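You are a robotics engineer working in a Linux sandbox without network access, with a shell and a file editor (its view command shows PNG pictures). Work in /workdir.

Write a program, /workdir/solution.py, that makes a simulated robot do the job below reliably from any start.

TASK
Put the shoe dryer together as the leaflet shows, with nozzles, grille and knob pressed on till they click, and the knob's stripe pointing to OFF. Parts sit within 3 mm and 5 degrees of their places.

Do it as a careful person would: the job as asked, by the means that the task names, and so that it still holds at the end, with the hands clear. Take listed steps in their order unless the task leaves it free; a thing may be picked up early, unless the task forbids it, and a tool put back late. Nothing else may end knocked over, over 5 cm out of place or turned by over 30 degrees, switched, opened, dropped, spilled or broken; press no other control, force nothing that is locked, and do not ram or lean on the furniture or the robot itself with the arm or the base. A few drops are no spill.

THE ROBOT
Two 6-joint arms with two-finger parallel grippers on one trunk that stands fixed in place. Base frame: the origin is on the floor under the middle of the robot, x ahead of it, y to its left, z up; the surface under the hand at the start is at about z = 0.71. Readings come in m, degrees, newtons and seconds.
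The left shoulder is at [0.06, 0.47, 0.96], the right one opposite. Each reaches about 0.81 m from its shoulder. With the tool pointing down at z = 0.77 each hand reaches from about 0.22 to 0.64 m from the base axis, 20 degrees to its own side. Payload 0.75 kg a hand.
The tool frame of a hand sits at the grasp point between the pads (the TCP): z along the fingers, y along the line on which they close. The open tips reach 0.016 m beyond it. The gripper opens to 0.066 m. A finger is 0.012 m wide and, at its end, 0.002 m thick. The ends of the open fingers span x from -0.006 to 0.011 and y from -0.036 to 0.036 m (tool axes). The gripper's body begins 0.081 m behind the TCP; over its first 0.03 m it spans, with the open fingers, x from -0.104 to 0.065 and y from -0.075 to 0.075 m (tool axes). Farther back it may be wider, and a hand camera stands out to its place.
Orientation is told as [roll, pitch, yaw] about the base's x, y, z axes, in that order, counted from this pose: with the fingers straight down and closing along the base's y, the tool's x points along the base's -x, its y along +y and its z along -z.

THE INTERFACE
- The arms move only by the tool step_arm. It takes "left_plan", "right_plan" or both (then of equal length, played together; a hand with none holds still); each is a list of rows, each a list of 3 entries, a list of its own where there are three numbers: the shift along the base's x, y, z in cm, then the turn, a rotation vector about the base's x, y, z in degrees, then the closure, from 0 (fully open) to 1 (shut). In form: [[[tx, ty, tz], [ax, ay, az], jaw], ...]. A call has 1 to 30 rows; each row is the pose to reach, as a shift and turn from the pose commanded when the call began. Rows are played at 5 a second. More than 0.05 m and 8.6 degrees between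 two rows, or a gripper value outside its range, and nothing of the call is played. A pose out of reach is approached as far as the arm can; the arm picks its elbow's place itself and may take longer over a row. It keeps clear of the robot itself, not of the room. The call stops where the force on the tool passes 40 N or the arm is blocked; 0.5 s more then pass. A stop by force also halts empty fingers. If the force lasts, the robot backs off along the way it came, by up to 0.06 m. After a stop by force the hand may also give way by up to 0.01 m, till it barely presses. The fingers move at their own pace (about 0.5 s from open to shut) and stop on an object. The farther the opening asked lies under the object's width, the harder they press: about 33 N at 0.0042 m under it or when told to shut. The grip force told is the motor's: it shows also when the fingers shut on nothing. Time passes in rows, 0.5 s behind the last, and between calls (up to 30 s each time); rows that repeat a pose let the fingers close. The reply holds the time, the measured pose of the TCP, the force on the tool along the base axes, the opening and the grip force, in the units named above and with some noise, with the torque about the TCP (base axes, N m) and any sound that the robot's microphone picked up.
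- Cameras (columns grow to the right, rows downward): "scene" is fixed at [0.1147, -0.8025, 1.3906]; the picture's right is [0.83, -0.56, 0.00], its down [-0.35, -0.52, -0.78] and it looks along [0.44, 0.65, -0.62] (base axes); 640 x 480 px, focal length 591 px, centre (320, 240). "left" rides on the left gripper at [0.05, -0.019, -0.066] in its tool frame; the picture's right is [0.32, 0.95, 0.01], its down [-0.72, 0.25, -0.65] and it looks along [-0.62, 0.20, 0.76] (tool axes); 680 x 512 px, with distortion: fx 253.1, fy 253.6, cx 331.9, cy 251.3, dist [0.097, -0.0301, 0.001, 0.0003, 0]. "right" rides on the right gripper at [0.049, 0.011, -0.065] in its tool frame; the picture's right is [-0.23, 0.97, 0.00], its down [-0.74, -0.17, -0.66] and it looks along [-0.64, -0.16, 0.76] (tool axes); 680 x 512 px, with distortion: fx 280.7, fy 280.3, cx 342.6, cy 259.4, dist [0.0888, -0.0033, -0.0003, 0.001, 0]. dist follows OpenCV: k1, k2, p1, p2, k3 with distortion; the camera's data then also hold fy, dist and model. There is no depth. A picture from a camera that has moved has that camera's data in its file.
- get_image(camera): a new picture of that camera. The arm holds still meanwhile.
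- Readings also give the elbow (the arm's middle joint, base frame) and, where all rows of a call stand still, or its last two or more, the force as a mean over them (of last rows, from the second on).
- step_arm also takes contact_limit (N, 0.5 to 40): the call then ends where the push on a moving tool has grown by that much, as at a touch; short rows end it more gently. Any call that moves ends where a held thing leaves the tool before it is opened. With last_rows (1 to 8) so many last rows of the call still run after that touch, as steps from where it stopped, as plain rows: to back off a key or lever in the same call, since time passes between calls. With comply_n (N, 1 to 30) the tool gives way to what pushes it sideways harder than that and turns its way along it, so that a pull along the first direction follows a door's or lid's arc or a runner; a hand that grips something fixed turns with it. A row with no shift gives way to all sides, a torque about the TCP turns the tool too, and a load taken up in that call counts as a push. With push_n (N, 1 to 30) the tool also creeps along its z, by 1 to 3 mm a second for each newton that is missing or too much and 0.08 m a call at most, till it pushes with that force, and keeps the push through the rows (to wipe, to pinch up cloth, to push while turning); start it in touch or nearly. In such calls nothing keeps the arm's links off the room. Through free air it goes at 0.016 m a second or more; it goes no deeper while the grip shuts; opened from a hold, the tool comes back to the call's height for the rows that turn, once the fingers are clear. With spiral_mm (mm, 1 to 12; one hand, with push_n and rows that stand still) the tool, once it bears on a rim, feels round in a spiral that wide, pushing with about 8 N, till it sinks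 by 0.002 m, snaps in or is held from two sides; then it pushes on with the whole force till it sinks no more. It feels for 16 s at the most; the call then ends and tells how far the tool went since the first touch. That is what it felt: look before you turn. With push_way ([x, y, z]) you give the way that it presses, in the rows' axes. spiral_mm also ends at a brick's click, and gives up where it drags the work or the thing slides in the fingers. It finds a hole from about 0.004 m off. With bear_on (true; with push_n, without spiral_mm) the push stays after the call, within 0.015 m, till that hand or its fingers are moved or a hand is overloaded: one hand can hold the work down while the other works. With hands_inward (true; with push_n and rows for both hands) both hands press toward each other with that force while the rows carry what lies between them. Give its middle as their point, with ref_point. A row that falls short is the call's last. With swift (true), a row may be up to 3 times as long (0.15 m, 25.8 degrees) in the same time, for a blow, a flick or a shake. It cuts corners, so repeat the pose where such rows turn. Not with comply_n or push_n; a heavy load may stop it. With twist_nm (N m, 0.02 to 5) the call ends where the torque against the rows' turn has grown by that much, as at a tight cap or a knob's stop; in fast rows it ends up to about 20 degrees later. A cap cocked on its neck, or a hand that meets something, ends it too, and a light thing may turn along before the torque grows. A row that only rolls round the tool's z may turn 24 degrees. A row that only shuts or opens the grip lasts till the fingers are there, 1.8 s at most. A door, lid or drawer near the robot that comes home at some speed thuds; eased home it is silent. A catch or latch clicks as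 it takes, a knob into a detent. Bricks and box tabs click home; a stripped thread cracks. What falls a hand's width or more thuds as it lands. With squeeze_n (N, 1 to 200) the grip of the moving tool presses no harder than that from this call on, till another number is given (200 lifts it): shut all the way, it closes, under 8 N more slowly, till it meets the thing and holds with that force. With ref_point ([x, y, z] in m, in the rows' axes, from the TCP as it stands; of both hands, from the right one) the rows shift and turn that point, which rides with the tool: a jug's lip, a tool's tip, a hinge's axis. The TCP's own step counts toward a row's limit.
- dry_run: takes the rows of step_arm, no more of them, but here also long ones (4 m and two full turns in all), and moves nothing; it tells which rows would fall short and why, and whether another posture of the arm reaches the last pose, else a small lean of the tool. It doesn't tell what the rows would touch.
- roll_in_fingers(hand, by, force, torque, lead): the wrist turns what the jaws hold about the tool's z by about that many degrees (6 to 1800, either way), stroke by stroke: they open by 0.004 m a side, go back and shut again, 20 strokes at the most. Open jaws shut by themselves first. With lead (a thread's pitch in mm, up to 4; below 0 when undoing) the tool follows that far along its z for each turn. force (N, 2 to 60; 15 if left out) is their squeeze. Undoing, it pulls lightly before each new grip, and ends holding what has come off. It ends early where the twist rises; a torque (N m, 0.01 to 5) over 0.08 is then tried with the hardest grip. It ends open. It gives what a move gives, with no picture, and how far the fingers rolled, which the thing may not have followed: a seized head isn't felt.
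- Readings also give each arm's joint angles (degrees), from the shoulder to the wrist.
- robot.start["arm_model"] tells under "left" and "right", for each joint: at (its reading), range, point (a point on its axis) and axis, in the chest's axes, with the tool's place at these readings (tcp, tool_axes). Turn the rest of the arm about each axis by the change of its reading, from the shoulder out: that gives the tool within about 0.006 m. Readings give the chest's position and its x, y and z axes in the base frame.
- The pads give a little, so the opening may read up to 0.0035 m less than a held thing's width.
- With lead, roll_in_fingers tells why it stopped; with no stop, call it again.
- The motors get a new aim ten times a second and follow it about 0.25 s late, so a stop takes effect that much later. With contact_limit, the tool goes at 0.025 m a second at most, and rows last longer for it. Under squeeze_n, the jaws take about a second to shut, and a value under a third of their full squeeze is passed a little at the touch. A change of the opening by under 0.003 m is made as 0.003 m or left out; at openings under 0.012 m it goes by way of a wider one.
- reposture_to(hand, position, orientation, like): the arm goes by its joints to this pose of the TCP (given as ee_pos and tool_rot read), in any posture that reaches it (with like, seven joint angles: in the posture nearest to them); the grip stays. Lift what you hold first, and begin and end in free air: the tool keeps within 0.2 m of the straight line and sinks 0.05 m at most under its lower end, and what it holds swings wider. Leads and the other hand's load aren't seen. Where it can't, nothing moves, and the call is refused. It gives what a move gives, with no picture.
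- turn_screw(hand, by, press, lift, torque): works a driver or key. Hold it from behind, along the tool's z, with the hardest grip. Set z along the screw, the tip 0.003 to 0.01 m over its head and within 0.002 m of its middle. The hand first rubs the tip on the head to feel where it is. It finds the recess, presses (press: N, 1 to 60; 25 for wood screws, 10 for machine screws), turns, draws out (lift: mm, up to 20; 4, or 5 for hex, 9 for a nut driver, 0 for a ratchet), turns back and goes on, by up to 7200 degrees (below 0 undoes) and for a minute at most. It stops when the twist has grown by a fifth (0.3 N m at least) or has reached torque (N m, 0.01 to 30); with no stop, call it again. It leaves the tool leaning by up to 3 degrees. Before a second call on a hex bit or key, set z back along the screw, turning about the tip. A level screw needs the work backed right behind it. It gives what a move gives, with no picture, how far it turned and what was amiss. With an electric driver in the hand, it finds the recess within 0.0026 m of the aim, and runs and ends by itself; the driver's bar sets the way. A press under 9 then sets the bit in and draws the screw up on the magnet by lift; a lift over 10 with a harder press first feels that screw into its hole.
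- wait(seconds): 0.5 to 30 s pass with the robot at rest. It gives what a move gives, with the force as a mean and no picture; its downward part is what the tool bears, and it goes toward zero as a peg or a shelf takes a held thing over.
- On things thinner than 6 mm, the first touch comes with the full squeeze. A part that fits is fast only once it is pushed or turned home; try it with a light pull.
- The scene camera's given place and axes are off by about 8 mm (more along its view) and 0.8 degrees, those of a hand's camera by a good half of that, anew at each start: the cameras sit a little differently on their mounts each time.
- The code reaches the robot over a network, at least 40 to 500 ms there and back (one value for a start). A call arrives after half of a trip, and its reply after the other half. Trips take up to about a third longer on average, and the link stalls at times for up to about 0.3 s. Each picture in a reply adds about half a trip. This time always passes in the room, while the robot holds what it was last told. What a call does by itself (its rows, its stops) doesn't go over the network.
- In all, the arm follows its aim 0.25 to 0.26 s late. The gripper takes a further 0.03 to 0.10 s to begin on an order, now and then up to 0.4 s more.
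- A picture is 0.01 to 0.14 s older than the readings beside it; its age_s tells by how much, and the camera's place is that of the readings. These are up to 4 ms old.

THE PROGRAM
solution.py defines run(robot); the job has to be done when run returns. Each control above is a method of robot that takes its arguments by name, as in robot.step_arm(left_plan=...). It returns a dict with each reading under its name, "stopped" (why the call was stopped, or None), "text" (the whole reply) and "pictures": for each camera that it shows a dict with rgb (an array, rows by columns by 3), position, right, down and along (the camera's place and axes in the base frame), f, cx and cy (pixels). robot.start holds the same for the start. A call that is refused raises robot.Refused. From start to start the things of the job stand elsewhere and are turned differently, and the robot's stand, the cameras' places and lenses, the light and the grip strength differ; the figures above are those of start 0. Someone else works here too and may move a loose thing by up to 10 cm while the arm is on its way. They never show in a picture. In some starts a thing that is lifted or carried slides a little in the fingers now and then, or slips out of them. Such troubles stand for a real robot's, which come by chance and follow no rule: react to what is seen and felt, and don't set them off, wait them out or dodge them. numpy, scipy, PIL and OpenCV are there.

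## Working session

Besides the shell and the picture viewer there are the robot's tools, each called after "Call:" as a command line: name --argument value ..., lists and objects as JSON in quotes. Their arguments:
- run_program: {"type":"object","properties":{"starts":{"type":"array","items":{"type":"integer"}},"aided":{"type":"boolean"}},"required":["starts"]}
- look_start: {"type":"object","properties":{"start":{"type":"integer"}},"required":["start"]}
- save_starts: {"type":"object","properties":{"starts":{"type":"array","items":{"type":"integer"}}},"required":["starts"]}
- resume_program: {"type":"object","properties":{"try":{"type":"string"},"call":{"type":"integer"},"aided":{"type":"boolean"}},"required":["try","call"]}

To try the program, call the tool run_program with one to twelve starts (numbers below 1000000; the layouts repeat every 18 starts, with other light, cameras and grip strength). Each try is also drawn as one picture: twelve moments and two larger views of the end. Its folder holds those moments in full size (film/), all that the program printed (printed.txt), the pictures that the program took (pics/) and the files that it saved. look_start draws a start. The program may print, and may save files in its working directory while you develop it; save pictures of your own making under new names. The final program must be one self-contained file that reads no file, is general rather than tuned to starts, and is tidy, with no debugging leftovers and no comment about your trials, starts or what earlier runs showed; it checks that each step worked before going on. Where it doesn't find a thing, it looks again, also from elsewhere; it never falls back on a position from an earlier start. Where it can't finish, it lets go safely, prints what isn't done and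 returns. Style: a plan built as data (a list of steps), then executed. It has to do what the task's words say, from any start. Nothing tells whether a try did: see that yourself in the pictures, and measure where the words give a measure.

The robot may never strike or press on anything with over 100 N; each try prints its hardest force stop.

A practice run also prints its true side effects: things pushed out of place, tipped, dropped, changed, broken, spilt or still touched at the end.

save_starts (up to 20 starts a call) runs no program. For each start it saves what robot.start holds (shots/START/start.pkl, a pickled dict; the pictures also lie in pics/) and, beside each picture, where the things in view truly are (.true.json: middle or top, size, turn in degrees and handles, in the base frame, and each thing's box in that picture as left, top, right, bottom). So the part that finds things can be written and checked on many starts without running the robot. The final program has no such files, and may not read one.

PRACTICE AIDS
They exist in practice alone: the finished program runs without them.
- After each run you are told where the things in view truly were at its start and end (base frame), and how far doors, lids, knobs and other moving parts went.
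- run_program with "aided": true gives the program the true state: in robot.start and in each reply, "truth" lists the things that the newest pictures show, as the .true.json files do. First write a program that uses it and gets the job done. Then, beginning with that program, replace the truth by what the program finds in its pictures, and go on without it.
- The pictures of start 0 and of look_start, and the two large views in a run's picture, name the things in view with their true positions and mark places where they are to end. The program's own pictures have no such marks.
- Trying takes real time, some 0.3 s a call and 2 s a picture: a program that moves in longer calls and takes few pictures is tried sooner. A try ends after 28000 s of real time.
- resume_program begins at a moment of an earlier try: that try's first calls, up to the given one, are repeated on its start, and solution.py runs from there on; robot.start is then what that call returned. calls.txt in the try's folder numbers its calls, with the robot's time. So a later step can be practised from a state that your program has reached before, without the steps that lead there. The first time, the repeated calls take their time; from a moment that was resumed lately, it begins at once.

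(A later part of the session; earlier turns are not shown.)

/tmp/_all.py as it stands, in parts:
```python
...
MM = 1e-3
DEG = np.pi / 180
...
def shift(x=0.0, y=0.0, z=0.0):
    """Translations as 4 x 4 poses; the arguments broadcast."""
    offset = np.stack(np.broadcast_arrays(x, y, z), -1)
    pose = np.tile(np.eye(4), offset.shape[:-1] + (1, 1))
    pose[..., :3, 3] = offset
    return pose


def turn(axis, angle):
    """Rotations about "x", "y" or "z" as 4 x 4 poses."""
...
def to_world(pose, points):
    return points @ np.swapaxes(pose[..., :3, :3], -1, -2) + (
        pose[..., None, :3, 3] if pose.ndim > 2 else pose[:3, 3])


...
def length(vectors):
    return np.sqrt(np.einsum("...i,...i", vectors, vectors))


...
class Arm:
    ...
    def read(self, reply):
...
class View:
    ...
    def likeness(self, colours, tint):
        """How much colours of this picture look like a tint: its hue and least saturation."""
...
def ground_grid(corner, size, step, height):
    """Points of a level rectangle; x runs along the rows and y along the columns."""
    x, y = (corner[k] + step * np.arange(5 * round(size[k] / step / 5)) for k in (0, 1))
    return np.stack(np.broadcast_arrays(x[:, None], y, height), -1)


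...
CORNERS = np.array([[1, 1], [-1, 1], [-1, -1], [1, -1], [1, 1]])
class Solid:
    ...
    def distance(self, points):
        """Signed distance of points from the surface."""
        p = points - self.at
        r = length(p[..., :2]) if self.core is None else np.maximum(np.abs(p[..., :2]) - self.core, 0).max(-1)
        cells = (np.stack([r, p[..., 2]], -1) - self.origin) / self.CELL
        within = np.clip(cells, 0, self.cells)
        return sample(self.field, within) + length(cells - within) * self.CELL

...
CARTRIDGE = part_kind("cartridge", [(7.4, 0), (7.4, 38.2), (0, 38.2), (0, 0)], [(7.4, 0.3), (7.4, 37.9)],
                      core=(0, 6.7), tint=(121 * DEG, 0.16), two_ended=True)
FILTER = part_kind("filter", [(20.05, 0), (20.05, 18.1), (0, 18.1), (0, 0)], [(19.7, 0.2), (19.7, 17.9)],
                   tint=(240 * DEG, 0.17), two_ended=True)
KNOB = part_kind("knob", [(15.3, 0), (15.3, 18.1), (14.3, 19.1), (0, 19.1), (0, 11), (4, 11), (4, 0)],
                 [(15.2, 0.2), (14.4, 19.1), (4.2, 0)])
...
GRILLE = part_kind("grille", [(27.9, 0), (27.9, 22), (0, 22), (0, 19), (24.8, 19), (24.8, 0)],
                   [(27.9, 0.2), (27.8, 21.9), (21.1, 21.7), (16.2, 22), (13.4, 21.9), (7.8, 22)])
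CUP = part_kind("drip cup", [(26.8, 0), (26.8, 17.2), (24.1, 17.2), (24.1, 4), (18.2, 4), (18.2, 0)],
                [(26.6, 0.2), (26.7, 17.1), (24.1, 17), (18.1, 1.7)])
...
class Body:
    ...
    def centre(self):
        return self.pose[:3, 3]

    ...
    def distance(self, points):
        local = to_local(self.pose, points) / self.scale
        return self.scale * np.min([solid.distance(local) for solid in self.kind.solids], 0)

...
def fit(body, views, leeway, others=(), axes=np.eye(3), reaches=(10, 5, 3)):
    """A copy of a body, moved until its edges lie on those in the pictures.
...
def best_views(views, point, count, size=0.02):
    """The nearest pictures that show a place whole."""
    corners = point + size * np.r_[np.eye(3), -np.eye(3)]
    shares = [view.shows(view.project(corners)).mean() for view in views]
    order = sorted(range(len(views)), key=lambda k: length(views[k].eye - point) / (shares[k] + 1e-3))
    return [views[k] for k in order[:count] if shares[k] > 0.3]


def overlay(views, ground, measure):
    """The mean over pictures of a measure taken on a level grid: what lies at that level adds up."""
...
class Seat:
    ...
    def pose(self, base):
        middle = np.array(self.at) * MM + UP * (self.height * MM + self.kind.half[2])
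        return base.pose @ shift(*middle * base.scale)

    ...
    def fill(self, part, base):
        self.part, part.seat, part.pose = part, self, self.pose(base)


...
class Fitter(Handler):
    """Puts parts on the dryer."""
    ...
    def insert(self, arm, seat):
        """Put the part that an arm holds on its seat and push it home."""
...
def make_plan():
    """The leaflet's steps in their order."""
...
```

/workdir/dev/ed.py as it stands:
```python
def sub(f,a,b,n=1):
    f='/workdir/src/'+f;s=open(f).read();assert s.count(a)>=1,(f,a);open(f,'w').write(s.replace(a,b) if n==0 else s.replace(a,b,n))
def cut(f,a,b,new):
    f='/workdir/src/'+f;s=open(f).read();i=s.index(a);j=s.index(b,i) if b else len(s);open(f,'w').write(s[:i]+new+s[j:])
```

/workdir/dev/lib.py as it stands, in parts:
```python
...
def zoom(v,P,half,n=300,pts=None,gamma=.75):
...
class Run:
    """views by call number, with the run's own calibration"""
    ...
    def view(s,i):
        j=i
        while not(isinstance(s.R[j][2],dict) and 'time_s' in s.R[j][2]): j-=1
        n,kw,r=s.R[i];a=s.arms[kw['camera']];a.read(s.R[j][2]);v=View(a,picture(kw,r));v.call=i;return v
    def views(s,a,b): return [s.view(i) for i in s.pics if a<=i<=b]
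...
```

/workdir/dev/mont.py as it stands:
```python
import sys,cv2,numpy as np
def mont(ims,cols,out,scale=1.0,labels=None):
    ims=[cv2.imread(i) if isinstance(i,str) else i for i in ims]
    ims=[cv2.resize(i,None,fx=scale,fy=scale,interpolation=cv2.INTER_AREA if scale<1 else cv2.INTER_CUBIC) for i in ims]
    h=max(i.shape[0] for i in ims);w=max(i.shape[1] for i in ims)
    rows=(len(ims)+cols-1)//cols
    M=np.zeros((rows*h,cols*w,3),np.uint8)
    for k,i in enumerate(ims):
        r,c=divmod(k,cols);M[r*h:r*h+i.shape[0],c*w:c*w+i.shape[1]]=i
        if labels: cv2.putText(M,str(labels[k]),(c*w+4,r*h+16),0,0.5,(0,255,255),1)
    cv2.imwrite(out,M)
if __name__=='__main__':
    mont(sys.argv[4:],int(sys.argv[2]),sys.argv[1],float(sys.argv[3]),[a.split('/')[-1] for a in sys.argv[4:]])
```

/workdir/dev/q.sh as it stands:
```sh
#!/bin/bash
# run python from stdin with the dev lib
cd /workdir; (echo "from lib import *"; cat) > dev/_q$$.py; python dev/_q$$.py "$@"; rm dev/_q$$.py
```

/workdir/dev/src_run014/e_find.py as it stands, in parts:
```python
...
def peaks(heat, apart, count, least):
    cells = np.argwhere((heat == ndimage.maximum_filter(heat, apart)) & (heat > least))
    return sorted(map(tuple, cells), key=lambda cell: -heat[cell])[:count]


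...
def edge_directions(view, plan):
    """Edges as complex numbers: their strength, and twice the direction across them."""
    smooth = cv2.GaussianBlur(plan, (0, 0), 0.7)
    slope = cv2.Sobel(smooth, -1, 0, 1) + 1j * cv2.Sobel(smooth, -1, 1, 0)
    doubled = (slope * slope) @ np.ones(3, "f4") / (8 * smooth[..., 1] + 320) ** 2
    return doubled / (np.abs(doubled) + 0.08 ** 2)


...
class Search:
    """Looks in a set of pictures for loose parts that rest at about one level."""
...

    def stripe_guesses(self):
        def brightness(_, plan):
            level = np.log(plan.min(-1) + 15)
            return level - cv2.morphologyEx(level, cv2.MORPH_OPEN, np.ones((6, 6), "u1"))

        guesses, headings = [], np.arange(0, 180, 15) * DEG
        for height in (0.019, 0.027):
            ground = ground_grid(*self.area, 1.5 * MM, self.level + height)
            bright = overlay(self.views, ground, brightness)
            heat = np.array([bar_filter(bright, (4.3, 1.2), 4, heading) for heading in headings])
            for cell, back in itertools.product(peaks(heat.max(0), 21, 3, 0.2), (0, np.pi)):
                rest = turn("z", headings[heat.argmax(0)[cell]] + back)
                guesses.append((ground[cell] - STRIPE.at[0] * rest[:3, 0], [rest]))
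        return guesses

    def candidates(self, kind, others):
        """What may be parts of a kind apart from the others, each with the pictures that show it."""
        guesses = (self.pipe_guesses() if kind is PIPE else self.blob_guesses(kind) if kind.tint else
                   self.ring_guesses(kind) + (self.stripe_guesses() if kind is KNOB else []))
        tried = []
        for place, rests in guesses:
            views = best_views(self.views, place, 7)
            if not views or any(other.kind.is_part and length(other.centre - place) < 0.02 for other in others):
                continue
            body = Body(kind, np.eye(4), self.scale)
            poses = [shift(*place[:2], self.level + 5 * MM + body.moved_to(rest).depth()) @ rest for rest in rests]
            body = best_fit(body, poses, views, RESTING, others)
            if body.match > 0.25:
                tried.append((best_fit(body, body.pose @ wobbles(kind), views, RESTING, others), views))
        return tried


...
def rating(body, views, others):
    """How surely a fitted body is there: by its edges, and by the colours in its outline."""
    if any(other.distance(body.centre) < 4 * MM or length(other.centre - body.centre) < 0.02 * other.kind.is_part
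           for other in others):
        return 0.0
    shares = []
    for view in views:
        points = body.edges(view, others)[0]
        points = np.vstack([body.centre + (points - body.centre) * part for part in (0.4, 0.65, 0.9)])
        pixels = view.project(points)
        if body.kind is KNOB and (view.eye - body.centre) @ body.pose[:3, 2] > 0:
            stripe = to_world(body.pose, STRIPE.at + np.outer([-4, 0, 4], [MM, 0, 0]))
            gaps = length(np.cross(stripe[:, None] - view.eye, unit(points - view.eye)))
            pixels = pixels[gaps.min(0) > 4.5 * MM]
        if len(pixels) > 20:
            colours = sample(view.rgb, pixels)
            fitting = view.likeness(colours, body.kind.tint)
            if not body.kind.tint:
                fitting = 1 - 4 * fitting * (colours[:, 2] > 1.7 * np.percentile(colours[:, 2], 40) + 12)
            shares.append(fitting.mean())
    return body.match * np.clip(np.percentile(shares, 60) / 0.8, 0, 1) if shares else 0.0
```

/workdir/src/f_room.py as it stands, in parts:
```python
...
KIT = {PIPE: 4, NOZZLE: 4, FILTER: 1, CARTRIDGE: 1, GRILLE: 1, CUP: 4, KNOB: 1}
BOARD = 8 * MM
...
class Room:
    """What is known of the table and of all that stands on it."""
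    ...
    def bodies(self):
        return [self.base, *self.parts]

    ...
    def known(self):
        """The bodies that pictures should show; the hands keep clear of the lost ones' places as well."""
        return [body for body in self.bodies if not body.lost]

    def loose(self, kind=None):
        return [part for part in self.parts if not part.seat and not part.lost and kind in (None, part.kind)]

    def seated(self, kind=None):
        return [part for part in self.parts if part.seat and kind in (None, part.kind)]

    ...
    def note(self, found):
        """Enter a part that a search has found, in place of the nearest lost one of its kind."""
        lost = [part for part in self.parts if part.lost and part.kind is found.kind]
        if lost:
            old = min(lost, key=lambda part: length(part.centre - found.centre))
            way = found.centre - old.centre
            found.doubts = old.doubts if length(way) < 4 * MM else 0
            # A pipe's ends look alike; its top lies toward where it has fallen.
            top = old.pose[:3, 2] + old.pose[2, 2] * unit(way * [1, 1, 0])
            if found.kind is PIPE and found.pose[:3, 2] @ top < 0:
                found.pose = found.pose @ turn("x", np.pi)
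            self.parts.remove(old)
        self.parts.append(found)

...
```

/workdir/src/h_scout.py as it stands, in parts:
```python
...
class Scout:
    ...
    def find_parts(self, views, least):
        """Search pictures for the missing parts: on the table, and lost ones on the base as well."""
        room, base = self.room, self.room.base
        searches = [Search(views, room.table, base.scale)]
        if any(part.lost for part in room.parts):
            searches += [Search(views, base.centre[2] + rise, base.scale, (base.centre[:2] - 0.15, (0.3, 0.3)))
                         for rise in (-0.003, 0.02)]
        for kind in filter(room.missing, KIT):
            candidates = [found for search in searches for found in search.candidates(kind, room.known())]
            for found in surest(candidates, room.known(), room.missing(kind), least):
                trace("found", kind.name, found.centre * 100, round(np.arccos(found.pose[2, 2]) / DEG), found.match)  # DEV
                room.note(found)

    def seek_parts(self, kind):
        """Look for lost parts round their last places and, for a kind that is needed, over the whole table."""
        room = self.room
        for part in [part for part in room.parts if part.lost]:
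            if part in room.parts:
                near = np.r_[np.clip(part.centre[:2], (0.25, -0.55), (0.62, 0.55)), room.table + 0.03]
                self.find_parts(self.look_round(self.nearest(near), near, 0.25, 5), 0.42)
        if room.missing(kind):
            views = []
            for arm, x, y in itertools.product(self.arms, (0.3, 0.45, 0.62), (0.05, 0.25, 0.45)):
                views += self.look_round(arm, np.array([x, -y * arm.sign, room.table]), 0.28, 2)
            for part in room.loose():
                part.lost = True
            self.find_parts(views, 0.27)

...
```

```bash
cd /workdir && grep -v -E "settle" runs/016_start55/log.txt | awk '/XDROP carry pipe/{p=1} p' | cut -c1-170 | head -12; echo; grep -v -E "settle" runs/016_start61/log.txt | awk '/XDROP/{p=1} p' | cut -c1-150 | head -42; grep -h -E "TURN|DRAW|RESULT knob|XPLAN" runs/016_*/log.txt | cut -c1-140; python dev/mont.py view/a.png 3 0.6 $(for s in 40 55 60 61 62 56; do ls runs/016_start$s/film/* | tail -1; done)
```

```text
456 XDROP carry pipe [51.48 15.14 85.73]
458 SETBACK xdrop carry pipe
469 dryer 0.40 0.67 1964
481 rated pipe [0.71 0.00]
481 found pipe [45.36 14.37 71.76] 89 0.71
481 ==== pipe right lean 12.00 cost 0.09 seat
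486 examined [ 0.16  0.15 -0.72] 0.22 0.26 0.68 225
488 seen [-0.09 -0.36  0.12] 0.14 0.48 92
490 seen [-0.33  0.21  0.16] 0.18 0.46 112
492 seen [0.15 0.09 0.02] 0.11 0.54 145
493 closed 25.00 26.27
495 inhand [11.07  0.00 47.16] 0.46 0.49 0.50 [-0.01  0.24  0.01] 0.41 25.00 

167 XDROP hover knob [ 42.23 -13.61  81.32]
169 SETBACK xdrop hover knob
180 dryer 0.13 0.63 972
192 rated knob [0.55 0.40 0.36]
192 found knob [50.14 -9.11 77.30] 4 0.55
192 ==== knob right lean 12.00 cost 0.14 seat
197 examined [-0.12  0.33 -0.18] 49.27 3.61 0.48 54
197 replanned right 0.09 True
199 seen [-0.11 -0.03 -0.04] 0.83 0.46 33
201 seen [ 0.01 -0.09 -0.08] 167.32 0.50 40
201 SETBACK the right arm can't take that pose
213 dryer 0.24 0.63 979
213 ==== knob right lean 12.00 cost 0.25 seat
217 examined [-0.11  0.17  0.04] 159.75 3.81 0.45 54
217 replanned right 0.19 True
219 seen [ 0.59 -0.34 -0.04] 0.72 0.47 30
221 seen [-0.21 -0.39 -0.07] 22.07 0.55 39
223 seen [ 0.16 -0.02 -0.02] 0.43 0.44 49
224 closed 34.40 29.98
224 SETBACK the fingers did not close on the knob
236 dryer 0.17 0.64 997
247 rated knob [0.59 0.56 0.55]
247 found knob [49.72  2.38 76.29] 158 0.60
247 SETBACK no knob within reach was found
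258 dryer 0.13 0.64 994
270 rated knob [0.54 0.50 0.46]
270 found knob [50.13 -9.12 77.33] 4 0.54
270 ==== knob right lean 12.00 cost 0.18 seat
276 examined [-0.04 -0.11 -0.46] 94.30 4.83 0.49 58
276 replanned right 0.25 True
278 seen [ 0.00 -0.06 -0.06] 5.39 0.49 30
280 seen [ 0.35 -0.14 -0.04] 1.16 0.46 40
282 seen [-0.31 -0.01 -0.04] 0.37 0.42 46
283 closed 34.60 29.98
283 SETBACK the fingers did not close on the knob
294 dryer 0.20 0.64 987
305 rated knob [0.60 0.59 0.59]
305 found knob [49.71  2.40 76.28] 158 0.61
305 SETBACK no knob within reach was found
316 dryer 0.23 0.64 990
328 rated knob [0.52 0.50 0.42]
328 found knob [50.12 -9.08 77.38] 4 0.52
0 XPLAN {'n': 0, 'knob': 0.0, 'draw': 0, 'flip': True, 'drops': {17: 'carry', 8: 'lift', 10: 'carry'}}
75 DRAW [-2.50  1.00  0.00]
205 RESULT knob [ 0.53 -0.20  1.85] 0.68 0.71 [ 0.48 -0.03  2.92]
209 RESULT knob [ 0.54 -0.18  1.91] 0.67 0.69 [ 0.45 -0.20  2.66]
0 XPLAN {'n': 0, 'knob': -25.0, 'draw': -1, 'flip': True, 'drops': {6: 'carry', 10: 'carry', 2: 'carry'}}
235 RESULT knob [ 0.43  0.15 24.95] 0.71 0.75 [ 0.31  0.18 25.09]
239 RESULT knob [ 0.54  0.08 25.01] 0.71 0.77 [ 0.42  0.09 25.25]
248 TURN 24.45
256 RESULT knob [0.59 0.18 0.76] 0.71 0.74 [0.42 0.20 2.37]
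0 XPLAN {'n': 0, 'knob': 0.0, 'draw': 0, 'flip': False, 'drops': {14: 'lift', 11: 'carry', 8: 'lift'}}
72 DRAW [-2.50  1.00  0.00]
191 RESULT knob [ 0.35 -0.53  0.55] 0.69 0.75 [ 0.27 -0.57  2.16]
195 RESULT knob [ 0.36 -0.84  0.47] 0.68 0.74 [ 0.18 -0.80  2.44]
0 XPLAN {'n': 0, 'knob': -25.0, 'draw': 0, 'flip': False, 'drops': {1: 'lift', 17: 'hover', 7: 'hover'}}
73 DRAW [-2.50  1.00  0.00]
0 XPLAN {'n': 0, 'knob': 0.0, 'draw': 6, 'flip': False, 'drops': {15: 'carry', 5: 'lift', 12: 'carry'}}
178 RESULT knob [ 0.55 -0.39  0.91] 0.64 0.68 [ 0.43 -0.39  2.38]
182 RESULT knob [ 0.37 -0.13  1.36] 0.65 0.70 [ 0.38 -0.24  2.34]
292 DRAW [-2.50  1.00  0.00]
0 XPLAN {'n': 0, 'knob': 40.0, 'draw': 6, 'flip': False, 'drops': {4: 'carry', 12: 'lift', 3: 'hover'}}
0 XPLAN {'n': 0, 'knob': -25.0, 'draw': 6, 'flip': False, 'drops': {6: 'lift', 10: 'hover', 12: 'carry'}}
229 RESULT knob [ 0.47  0.16 23.84] 0.59 0.62 [ 0.49  0.01 24.17]
233 RESULT knob [ 0.31  0.16 23.89] 0.61 0.64 [ 0.44  0.36 24.12]
240 TURN 23.70
248 RESULT knob [0.29 0.29 1.48] 0.61 0.64 [0.53 0.24 2.69]
287 DRAW [-2.50  1.00  0.00]
0 XPLAN {'n': 0, 'knob': 0.0, 'draw': 0, 'flip': False, 'drops': {17: 'hover', 13: 'lift', 3: 'hover'}}
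72 DRAW [-2.50  1.00  0.00]
0 XPLAN {'n': 0, 'knob': 0.0, 'draw': -1, 'flip': False, 'drops': {8: 'hover', 16: 'lift', 12: 'carry'}}
173 RESULT knob [ 0.39 -0.77  0.70] 0.65 0.72 [ 0.13 -0.55  2.88]
177 RESULT knob [ 0.39 -0.43  0.68] 0.65 0.71 [ 0.18 -0.25  2.61]
0 XPLAN {'n': 0, 'knob': 0.0, 'draw': -1, 'flip': False, 'drops': {17: 'carry', 6: 'carry', 8: 'lift'}}
185 RESULT knob [0.27 1.33 2.02] 0.61 0.63 [0.33 1.09 2.51]
189 RESULT knob [0.26 0.94 1.92] 0.63 0.64 [0.38 1.11 2.50]
```

View /workdir/view/a.png

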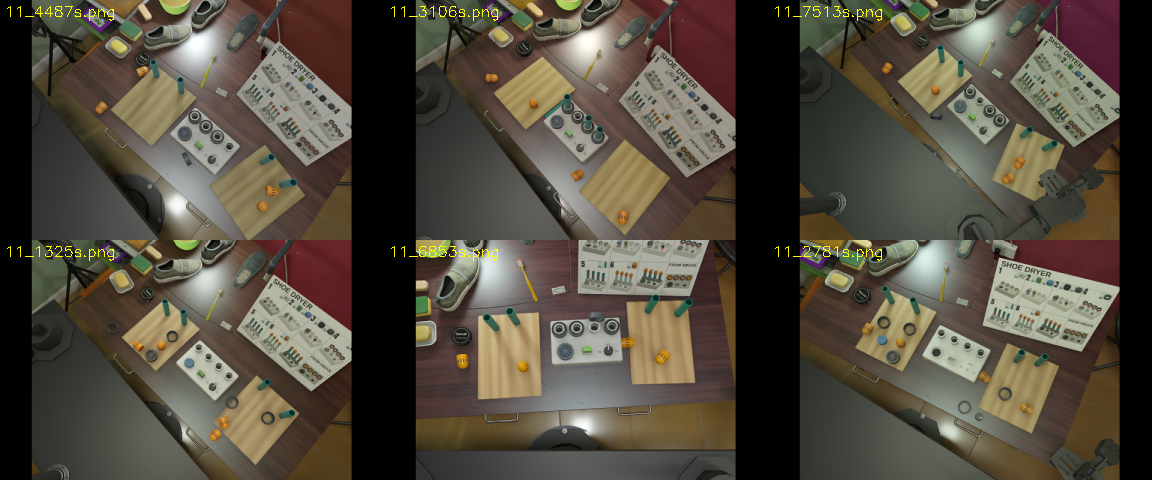

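```bash
cd /workdir && grep -E "found|====|SETB|examined|LOST|rated" runs/016_start40/log.txt | awk '/xdrop carry/{p=1} p' | cut -c1-150 | head -36; echo; grep -E "found|====|SETB|LOST|rated" runs/016_start60/log.txt | awk '/xdrop carry/{p=1} p' | cut -c1-150 | head -8; echo;  grep -E "found|====|SETB|LOST|rated|XDR" runs/016_start62/log.txt | awk '/XDR/{p=1} p' | cut -c1-150 | head -8; grep XDROP runs/016_*/log.txt; grep -h RESULT runs/01[46]_*/log.txt | sed 's/.*RESULT \(drip \)\?//; s/\[[^]]*\]//g' | awk '{if(!($1 in m)||$2<m[$1]){if($2>0.05)m[$1]=$2}} END{for(k in m)print k,m[k]}'
```

```text
443 SETBACK xdrop carry drip cup
465 rated drip cup [0.39 0.30 0.29]
542 rated pipe [0.72 0.72 0.70]
542 rated pipe [0.72 0.70 0.68]
542 rated pipe [0.70 0.68]
542 rated pipe [0.68]
542 found pipe [ 66.07 -32.04  77.56] 0 0.72
542 found pipe [62.57 14.11 77.56] 0 0.72
542 found pipe [ 65.02 -43.43  77.55] 0 0.70
542 found pipe [59.78 27.64 77.57] 0 0.68
542 rated nozzle [0.73 0.67 0.62]
542 rated nozzle [0.67 0.62 0.54]
542 rated nozzle [0.62 0.54]
542 rated nozzle [0.54]
542 found nozzle [31.59 31.56 72.57] 90 0.73
542 found nozzle [56.15 33.54 72.72] 89 0.67
542 found nozzle [ 52.76 -43.29  73.98] 0 0.62
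542 found nozzle [ 59.87 -42.04  73.42] 89 0.54
542 rated drip cup [0.37 0.30 0.22]
542 found drip cup [74.43 53.71 73.23] 12 0.37
542 ==== drip cup left lean 48.00 cost 7.23 relay
548 examined [ 0.74 -1.40  0.81] 6.10 12.00 0.11 373
548 LOST drip cup [74.43 53.71 73.23] 0.11 373
559 rated drip cup [0.30 0.29 0.05]
635 rated pipe [0.75 0.72 0.70]
635 rated pipe [0.72 0.70 0.68]
635 rated pipe [0.70 0.68]
635 rated pipe [0.68]
635 found pipe [ 66.08 -32.04  77.55] 0 0.75
635 found pipe [62.56 14.10 77.56] 0 0.72
635 found pipe [ 65.05 -43.44  77.55] 0 0.70
635 found pipe [59.76 27.64 77.56] 0 0.68
635 rated nozzle [0.73 0.65 0.63]
635 rated nozzle [0.65 0.63 0.55]
635 rated nozzle [0.63 0.55]
635 rated nozzle [0.55]

667 SETBACK xdrop carry drip cup
688 rated drip cup [0.26 0.14 0.00]
698 rated drip cup [0.63 0.63 0.32]
698 rated drip cup [0.32 0.30 0.15]
698 found drip cup [ 49.21 -20.38  77.35] 179 0.63
778 rated pipe [0.69 0.68 0.64]
778 rated pipe [0.68 0.64 0.53]
778 rated pipe [0.64 0.53]

309 XDROP hover drip cup [ 58.92 -12.68  84.53]
311 SETBACK xdrop hover drip cup
333 rated drip cup [0.35 0.26 0.00]
411 rated pipe [0.81 0.78 0.69]
411 rated pipe [0.78 0.69 0.55]
411 rated pipe [0.69 0.55]
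411 rated pipe [0.55]
411 found pipe [ 67.29 -32.98  77.83] 0 0.81
runs/016_start40/log.txt:373 XDROP lift drip cup [ 60.57 -32.92  76.27]
runs/016_start40/log.txt:441 XDROP carry drip cup [44.87 -7.07 80.74]
runs/016_start46/log.txt:123 XDROP carry filter [45.91 15.21 81.08]
runs/016_start46/log.txt:301 XDROP carry drip cup [33.35 17.65 81.44]
runs/016_start46/log.txt:434 XDROP carry drip cup [35.26 -2.57 80.19]
runs/016_start55/log.txt:339 XDROP lift drip cup [46.66 35.26 75.58]
runs/016_start55/log.txt:456 XDROP carry pipe [51.48 15.14 85.73]
runs/016_start56/log.txt:102 XDROP lift cartridge [ 36.80 -36.70  77.40]
runs/016_start57/log.txt:229 XDROP lift drip cup [43.04 26.52 75.31]
runs/016_start57/log.txt:479 XDROP carry pipe [ 55.24 -27.73  85.76]
runs/016_start57/log.txt:596 XDROP carry nozzle [30.83 32.47 75.91]
runs/016_start59/log.txt:200 XDROP carry knob [35.05 -8.36 81.14]
runs/016_start60/log.txt:262 XDROP lift grille [35.29  6.85 76.36]
runs/016_start60/log.txt:412 XDROP hover drip cup [ 48.95 -20.28  84.27]
runs/016_start60/log.txt:665 XDROP carry drip cup [36.43 -7.43 80.86]
runs/016_start61/log.txt:167 XDROP hover knob [ 42.23 -13.61  81.32]
runs/016_start62/log.txt:309 XDROP hover drip cup [ 58.92 -12.68  84.53]
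runs/016_start63/log.txt:299 XDROP carry drip cup [ 50.38 -12.75  82.96]
runs/016_start63/log.txt:369 XDROP lift drip cup [45.24 28.60 77.34]
runs/016_start63/log.txt:701 XDROP carry nozzle [ 47.11 -16.81  84.37]
pipe 0.54
cartridge 0.44
grille 0.62
cup 0.60
knob 0.51
filter 0.44
nozzle 0.30
```

```bash
cd /workdir && dev/q.sh <<'E'
ims=[]
for run,a,b,P in (('016_start40',455,465,(.439,-.101,.734)),('016_start60',678,688,(.317,-.035,.733)),('016_start62',323,333,(.619,-.134,.794))):
    r=Run(run);V=r.views(a,b);table=r.base.centre[2]-.055
    print([ (t['centre'],t['tilt']) for t in r.R[V[-1].call][2]['truth'] if t['name']=='drip cup'])
    g=ground_grid((P[0]-.15,P[1]-.15),(.3,.3),3*MM,P[2]+.01)
    def m(view,plan):
        return view.likeness(plan,None)*np.clip(2-4*plan[...,1]/np.percentile(view.rgb[::8,::8,1],97),0,1)
    h=overlay(V,g,m)
    row=[cv2.resize(cv2.cvtColor((h*255).astype('u1'),cv2.COLOR_GRAY2BGR),(240,240))]+[zoom(v,P,.09,240) for v in V[-5:]]
    ims.append(np.hstack(row))
cv2.imwrite('view/a.png',np.vstack(ims))
E
```

```text
[([0.575, -0.003, 0.773], 0), ([0.439, -0.101, 0.734], 90), ([0.584, -0.125, 0.773], 0), ([0.58, -0.063, 0.773], 0)]
[([0.494, -0.088, 0.773], 0), ([0.317, -0.035, 0.733], 90), ([0.482, -0.211, 0.773], 0), ([0.477, -0.273, 0.773], 0)]
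[([0.579, -0.004, 0.777], 0), ([0.582, -0.064, 0.777], 0), ([0.619, -0.134, 0.794], 90), ([0.558, -0.427, 0.727], 0)]
```

View /workdir/view/a.png

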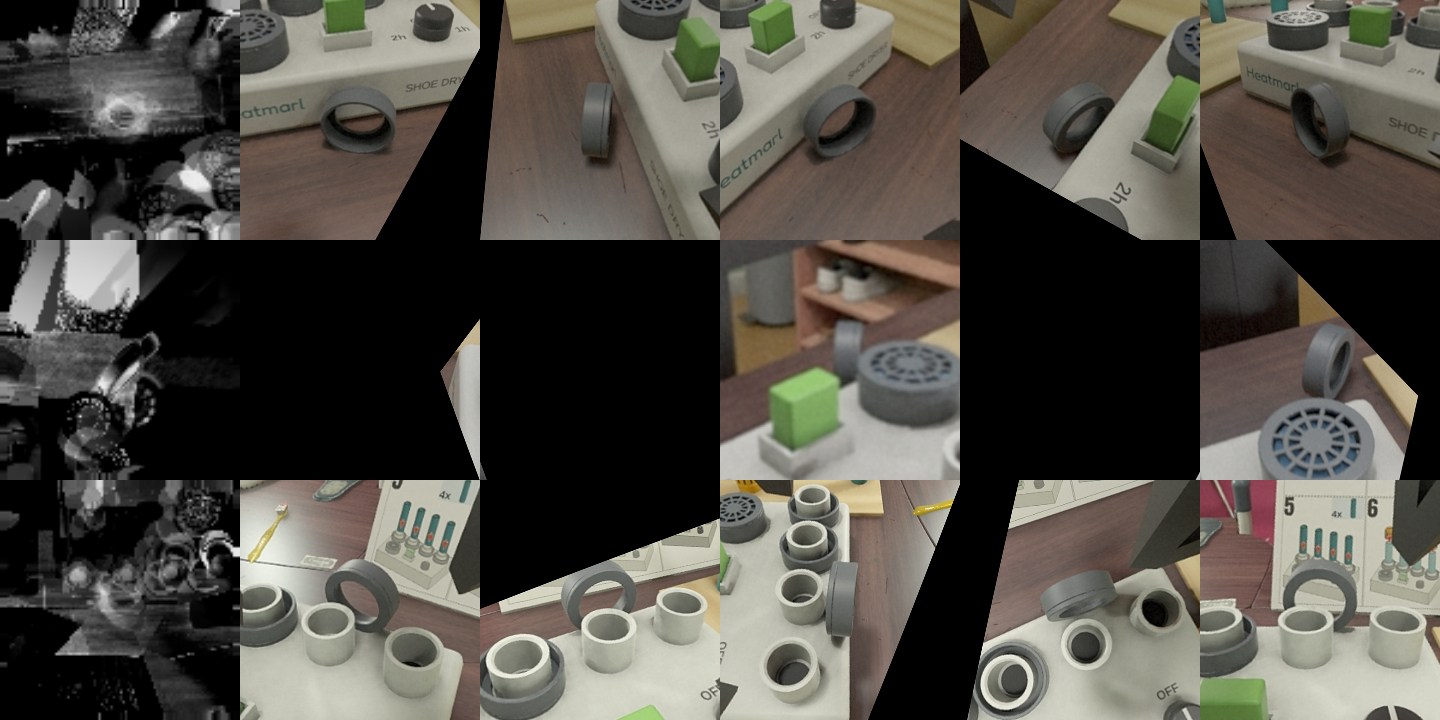

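```bash
cd /workdir && python - <<'E'
import sys; sys.path.insert(0,'dev')
from ed import *
sub('e_find.py','''    def stripe_guesses(self):''','''    def wheel_guesses(self, kind, rise):
        """Places where a ring stands on its edge, so high over the level."""
        step, (radius, _, half), heat = 2 * MM, kind.half * self.scale, 0
        rests = turn("z", np.arange(0, 180, 10) * DEG) @ turn("y", np.pi / 2)
        for angle in np.linspace(-0.7, 1.4, 8):
            ground = ground_grid(*self.area, step, self.level + rise + radius * (1 + np.sin(angle)))
            edges = overlay(self.views, ground, lambda view, plan: np.abs(edge_directions(view, plan)))
            edges -= ndimage.gaussian_filter(edges, 3)
            rims = to_world(rests, np.c_[np.zeros(4), CORNERS[:4] * (radius * np.cos(angle), half)])
            heat += np.array([sum(np.roll(edges, cells, (0, 1)) for cells in rim)
                              for rim in np.round(rims[..., :2] / step).astype(int)])
        return [(ground[cell], rests[heat.argmax(0)[cell]] @ turn("x", np.array([0, np.pi])))
                for cell in peaks(heat.max(0), 15, 4, 0)]

    def stripe_guesses(self):''')
sub('e_find.py','''    def candidates(self, kind, others):
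        """What may be parts of a kind apart from the others, each with the pictures that show it."""
''','''    def candidates(self, kind, others, lost):
        """What may be parts of a kind apart from the others, each with the pictures that show it.

        Lost parts may also have fallen straight down, or onto their edge."""
''')
sub('e_find.py','''        tried = []
        for place, rests in guesses:''','''        guesses += [(np.r_[part.centre[:2], self.level + 0.02], [shift(*-part.centre) @ part.pose]) for part in lost]
        if lost and not kind.tint:
            guesses += self.wheel_guesses(kind, 0) + self.wheel_guesses(kind, BOARD)
        tried = []
        for place, rests in guesses:''')
sub('e_find.py','''    if any(other.distance(body.centre) < 4 * MM or length(other.centre - body.centre) < 0.02 * other.kind.is_part
           for other in others):
        return 0.0
''','''    belt = to_world(body.pose, turn("z", np.arange(0, 360, 15) * DEG)[:, :3, 0] * (body.half - 0.5 * MM))
    if any((other.distance(belt) < -0.7 * MM).mean() > 0.15
           or length(other.centre - body.centre) < 0.02 * other.kind.is_part for other in others):
        return 0.0
''')
cut('h_scout.py','''        room, base = self.room, self.room.base
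        searches''','''            for found in surest''','''        room, base = self.room, self.room.base
        table = Search(views, room.table, base.scale)
        on_base = [Search(views, base.centre[2] + rise, base.scale, (base.centre[:2] - 0.15, (0.3, 0.3)))
                   for rise in (0, 0.02, 0.1)]
        for kind in filter(room.missing, KIT):
            lost = room.lost(kind)
            candidates = [found for search in [table, *on_base][:None if lost else 1]
                          for found in search.candidates(kind, room.known(), lost)]
''')
sub('h_scout.py','''        for part in [part for part in room.parts if part.lost]:''','''        for part in room.lost():''')
sub('f_room.py','''    def seated(self, kind=None):''','''    def lost(self, kind=None):
        return [part for part in self.parts if part.lost and kind in (None, part.kind)]

    def seated(self, kind=None):''')
sub('f_room.py','''        lost = [part for part in self.parts if part.lost and part.kind is found.kind]
''','''        lost = self.lost(found.kind)
''')
E
cat > dev/t_lost.py <<'E'
from lib import *
import lib
lib.trace=lambda *a: print('  ',*a)
NM={'scent cartridge':CARTRIDGE,'air filter':FILTER,'filter grille':GRILLE,'drip cup':CUP}
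for run,a,b,kind,P in (('016_start40',455,465,CUP,(.4487,-.07,.807)),('016_start40',466,542,CUP,(.4487,-.07,.807)),('016_start60',689,698,CUP,(.364,-.074,.8086)),('016_start62',323,333,CUP,(.589,-.1268,.845)),('016_start61',181,192,KNOB,(.4223,-.1361,.8132))):
    r=Run(run);V=r.views(a,b);room=Room(r.base);room.parts=r.bodies[1:];print(run,len(V))
    S=[s for st in make_plan() for s in st.seats]
    T=[t for v in V for t in r.R[v.call][2]['truth']]
    for s in S:
        c=s.pose(room.base)[:3,3]
        if (s.kind is KNOB and kind is not KNOB) or (s.kind is FILTER) or any(NM.get(t['name']) is s.kind and length(c-t['centre'])<.012 for t in T): s.fill(room.loose(s.kind)[0],room.base)
    p=room.loose(kind)[0];p.pose=shift(*P);p.lost=True
    F=Fitter.__new__(Fitter);F.arms,F.room=list(r.arms.values()),room;t=time.time();F.find_parts(V,.42);print('  t',time.time()-t)
E
python dev/t_lost.py
```

```text
016_start40 5
   rated drip cup [ 0.60  0.58  0.56]
   found drip cup [ 58.21 -12.36  77.37] 0 0.6000477464542918
  t 11.10305118560791
016_start40 36
   rated drip cup [ 0.44  0.37  0.30]
   found drip cup [ 58.20 -12.37  77.40] 1 0.6612816745811433
  t 25.44300675392151
016_start60 5
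   rated drip cup [ 0.60  0.58  0.51]
   found drip cup [ 49.18 -20.38  77.36] 1 0.5959462040520241
  t 8.467668771743774
016_start62 5
   rated drip cup [ 0.76  0.70  0.46]
   found drip cup [ 56.09 -42.78  72.73] 0 0.7616329942856562
  t 8.842006206512451
016_start61 5
   rated knob [ 0.72  0.72  0.72]
   found knob [ 42.30 -13.50  76.88] 1 0.7212658593311865
  t 13.120754480361938
```

```bash
cd /workdir && python - <<'E'
s=open('dev/t_lost.py').read()
s=s.replace("    S=[s for st","    room.base.pose=fit(room.base,best_views(V,room.base.centre,5),[12,12,0,0,0,3,0],reaches=(20,14,9,5,3)).pose\n    S=[s for st")
s=s.replace("    for s in S:","    room.parts.sort(key=lambda p:-min(length(p.centre-t['centre']) for t in T))\n    for s in S:")
open('dev/t_lost.py','w').write(s)
E
python dev/t_lost.py
```

```text
016_start40 5
   rated drip cup [ 0.58  0.56  0.55]
   found drip cup [ 18.74 -12.15  74.55] 90 0.5815017281486058
  t 10.956748485565186
016_start40 36
   rated drip cup [ 0.37  0.30  0.27]
  t 21.354228734970093
016_start60 5
   rated drip cup [ 0.58  0.53  0.42]
   found drip cup [32.25 -2.89 73.28] 90 0.5835500847559405
  t 8.624500274658203
016_start62 5
   rated drip cup [ 0.69  0.46  0.40]
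   found drip cup [ 62.09 -13.42  79.50] 90 0.6935369179050953
  t 7.678699016571045
016_start61 5
   rated knob [ 0.71  0.71  0.71]
   found knob [ 42.30 -13.50  76.89] 1 0.712483277604869
  t 12.990188360214233
```

```bash
cd /workdir && dev/q.sh <<'E'
import lib
r=Run('016_start40');table=r.base.centre[2]-.055*r.base.scale;ims=[]
for V in (r.views(455,465),r.views(466,542)):
    H=[]
    lib.peaks=lambda h,*a:(H.append(h),peaks(h,*a))[1]
    G=Search(V,table,r.base.scale).wheel_guesses(CUP,0)
    print([g[0]*100 for g in G],H[0].max(),H[0][135:144,285:294].max())
    ims.append(cv2.cvtColor(np.clip(H[0]/H[0].max()*255,0,255).astype('u1'),cv2.COLOR_GRAY2BGR))
V=r.views(455,465)
z=np.hstack([zoom(v,(.187,-.1215,.7455),.06,264) for v in V])
cv2.imwrite('view/a.png',np.vstack([np.hstack(ims),z]))
E
```

```text
[array([ 20.80, -12.60,  76.25]), array([ 19.20, -12.20,  76.25]), array([ 21.60, -14.60,  76.25]), array([30.40, -9.20, 76.25])] 7.5832067 4.2877955
[array([ 25.20, -39.20,  76.25]), array([ 23.60, -39.80,  76.25]), array([18.40, -0.80, 76.25]), array([ 23.40,  48.20,  76.25])] 5.1313105 4.158476
```

View /workdir/view/a.png

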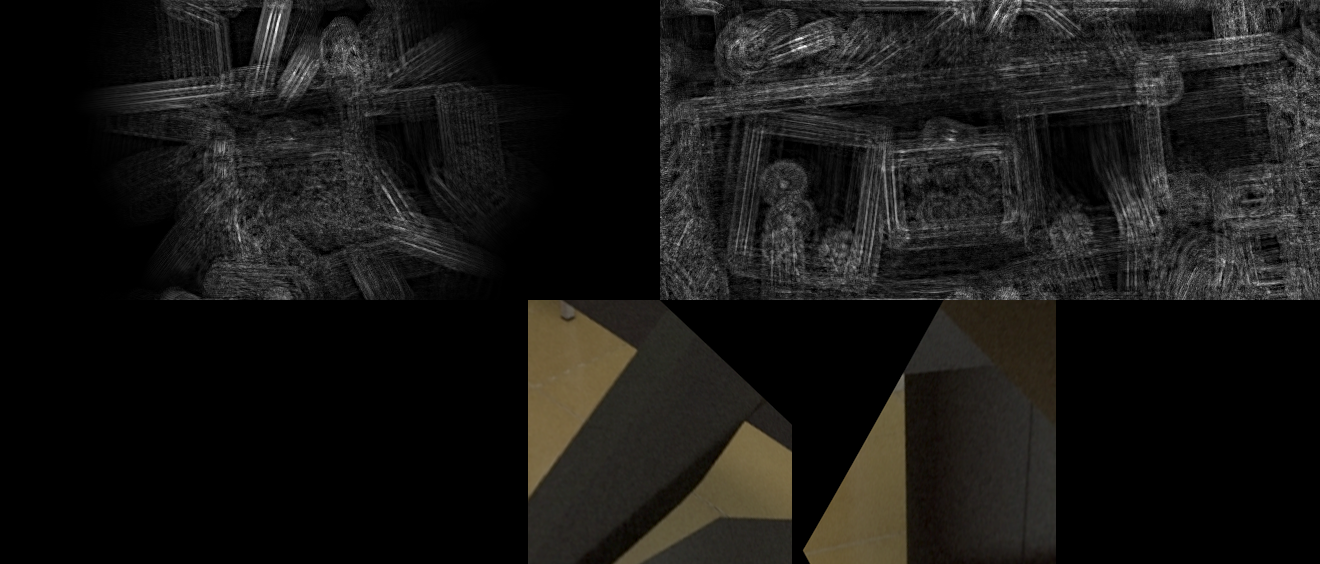

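```bash
cd /workdir && dev/q.sh <<'E'
def heat(S,kind,f,g):
    step,(radius,_,half),heat=2*MM,kind.half*S.scale,0
    rests = turn("z", np.arange(0, 180, 10) * DEG) @ turn("y", np.pi / 2)
    for angle in np.linspace(-0.7, 1.4, 8):
        ground = ground_grid(*S.area, step, S.level + radius * (1 + np.sin(angle)))
        edges = g(overlay(S.views, ground, f))
        edges -= ndimage.gaussian_filter(edges, 3)
        rims = to_world(rests, np.c_[np.zeros(4), CORNERS[:4] * (radius * np.cos(angle), half)])
        heat += np.array([sum(np.roll(edges, cells, (0, 1)) for cells in rim) for rim in np.round(rims[..., :2] / step).astype(int)])
    return ground,heat.max(0)
e=lambda v,p:np.abs(edge_directions(v,p))
for run,a,b,P in (('016_start40',455,465,(.439,-.101,.734)),('016_start40',466,542,(.439,-.101,.734)),('016_start60',689,698,(.32,-.03,.733)),('016_start60',699,778,(.32,-.03,.733))):
    r=Run(run);S=Search(r.views(a,b),r.base.centre[2]-.055*r.base.scale,r.base.scale);out=[]
    for f,g in ((e,lambda x:x),(lambda v,p:e(v,p)**2,lambda x:x),(lambda v,p:np.log(e(v,p)+.05)+3,lambda x:np.exp(x)),(lambda v,p:e(v,p)*cv2.blur(v.likeness(p,None),(3,3)),lambda x:x),(lambda v,p:np.log(e(v,p)*cv2.blur(v.likeness(p,None),(3,3))+.05)+3,np.exp)):
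        G,h=heat(S,CUP,f,g);C=np.array([G[c] for c in peaks(h,15,200,0)]);d=length((C-P)[:,:2]);k=np.argmax(d<.01) if (d<.01).any() else 999
        out.append((int(k),int((d[:k]<.16).sum())))
    print(run,len(S.views),out)
E
```

```text
016_start40 5 [(28, 6), (28, 6), (1, 0), (5, 0), (0, 0)]
016_start40 36 [(7, 0), (11, 0), (0, 0), (0, 0), (0, 0)]
016_start60 5 [(1, 0), (4, 2), (0, 0), (0, 0), (0, 0)]
016_start60 36 [(4, 0), (8, 0), (1, 0), (3, 0), (1, 0)]
```

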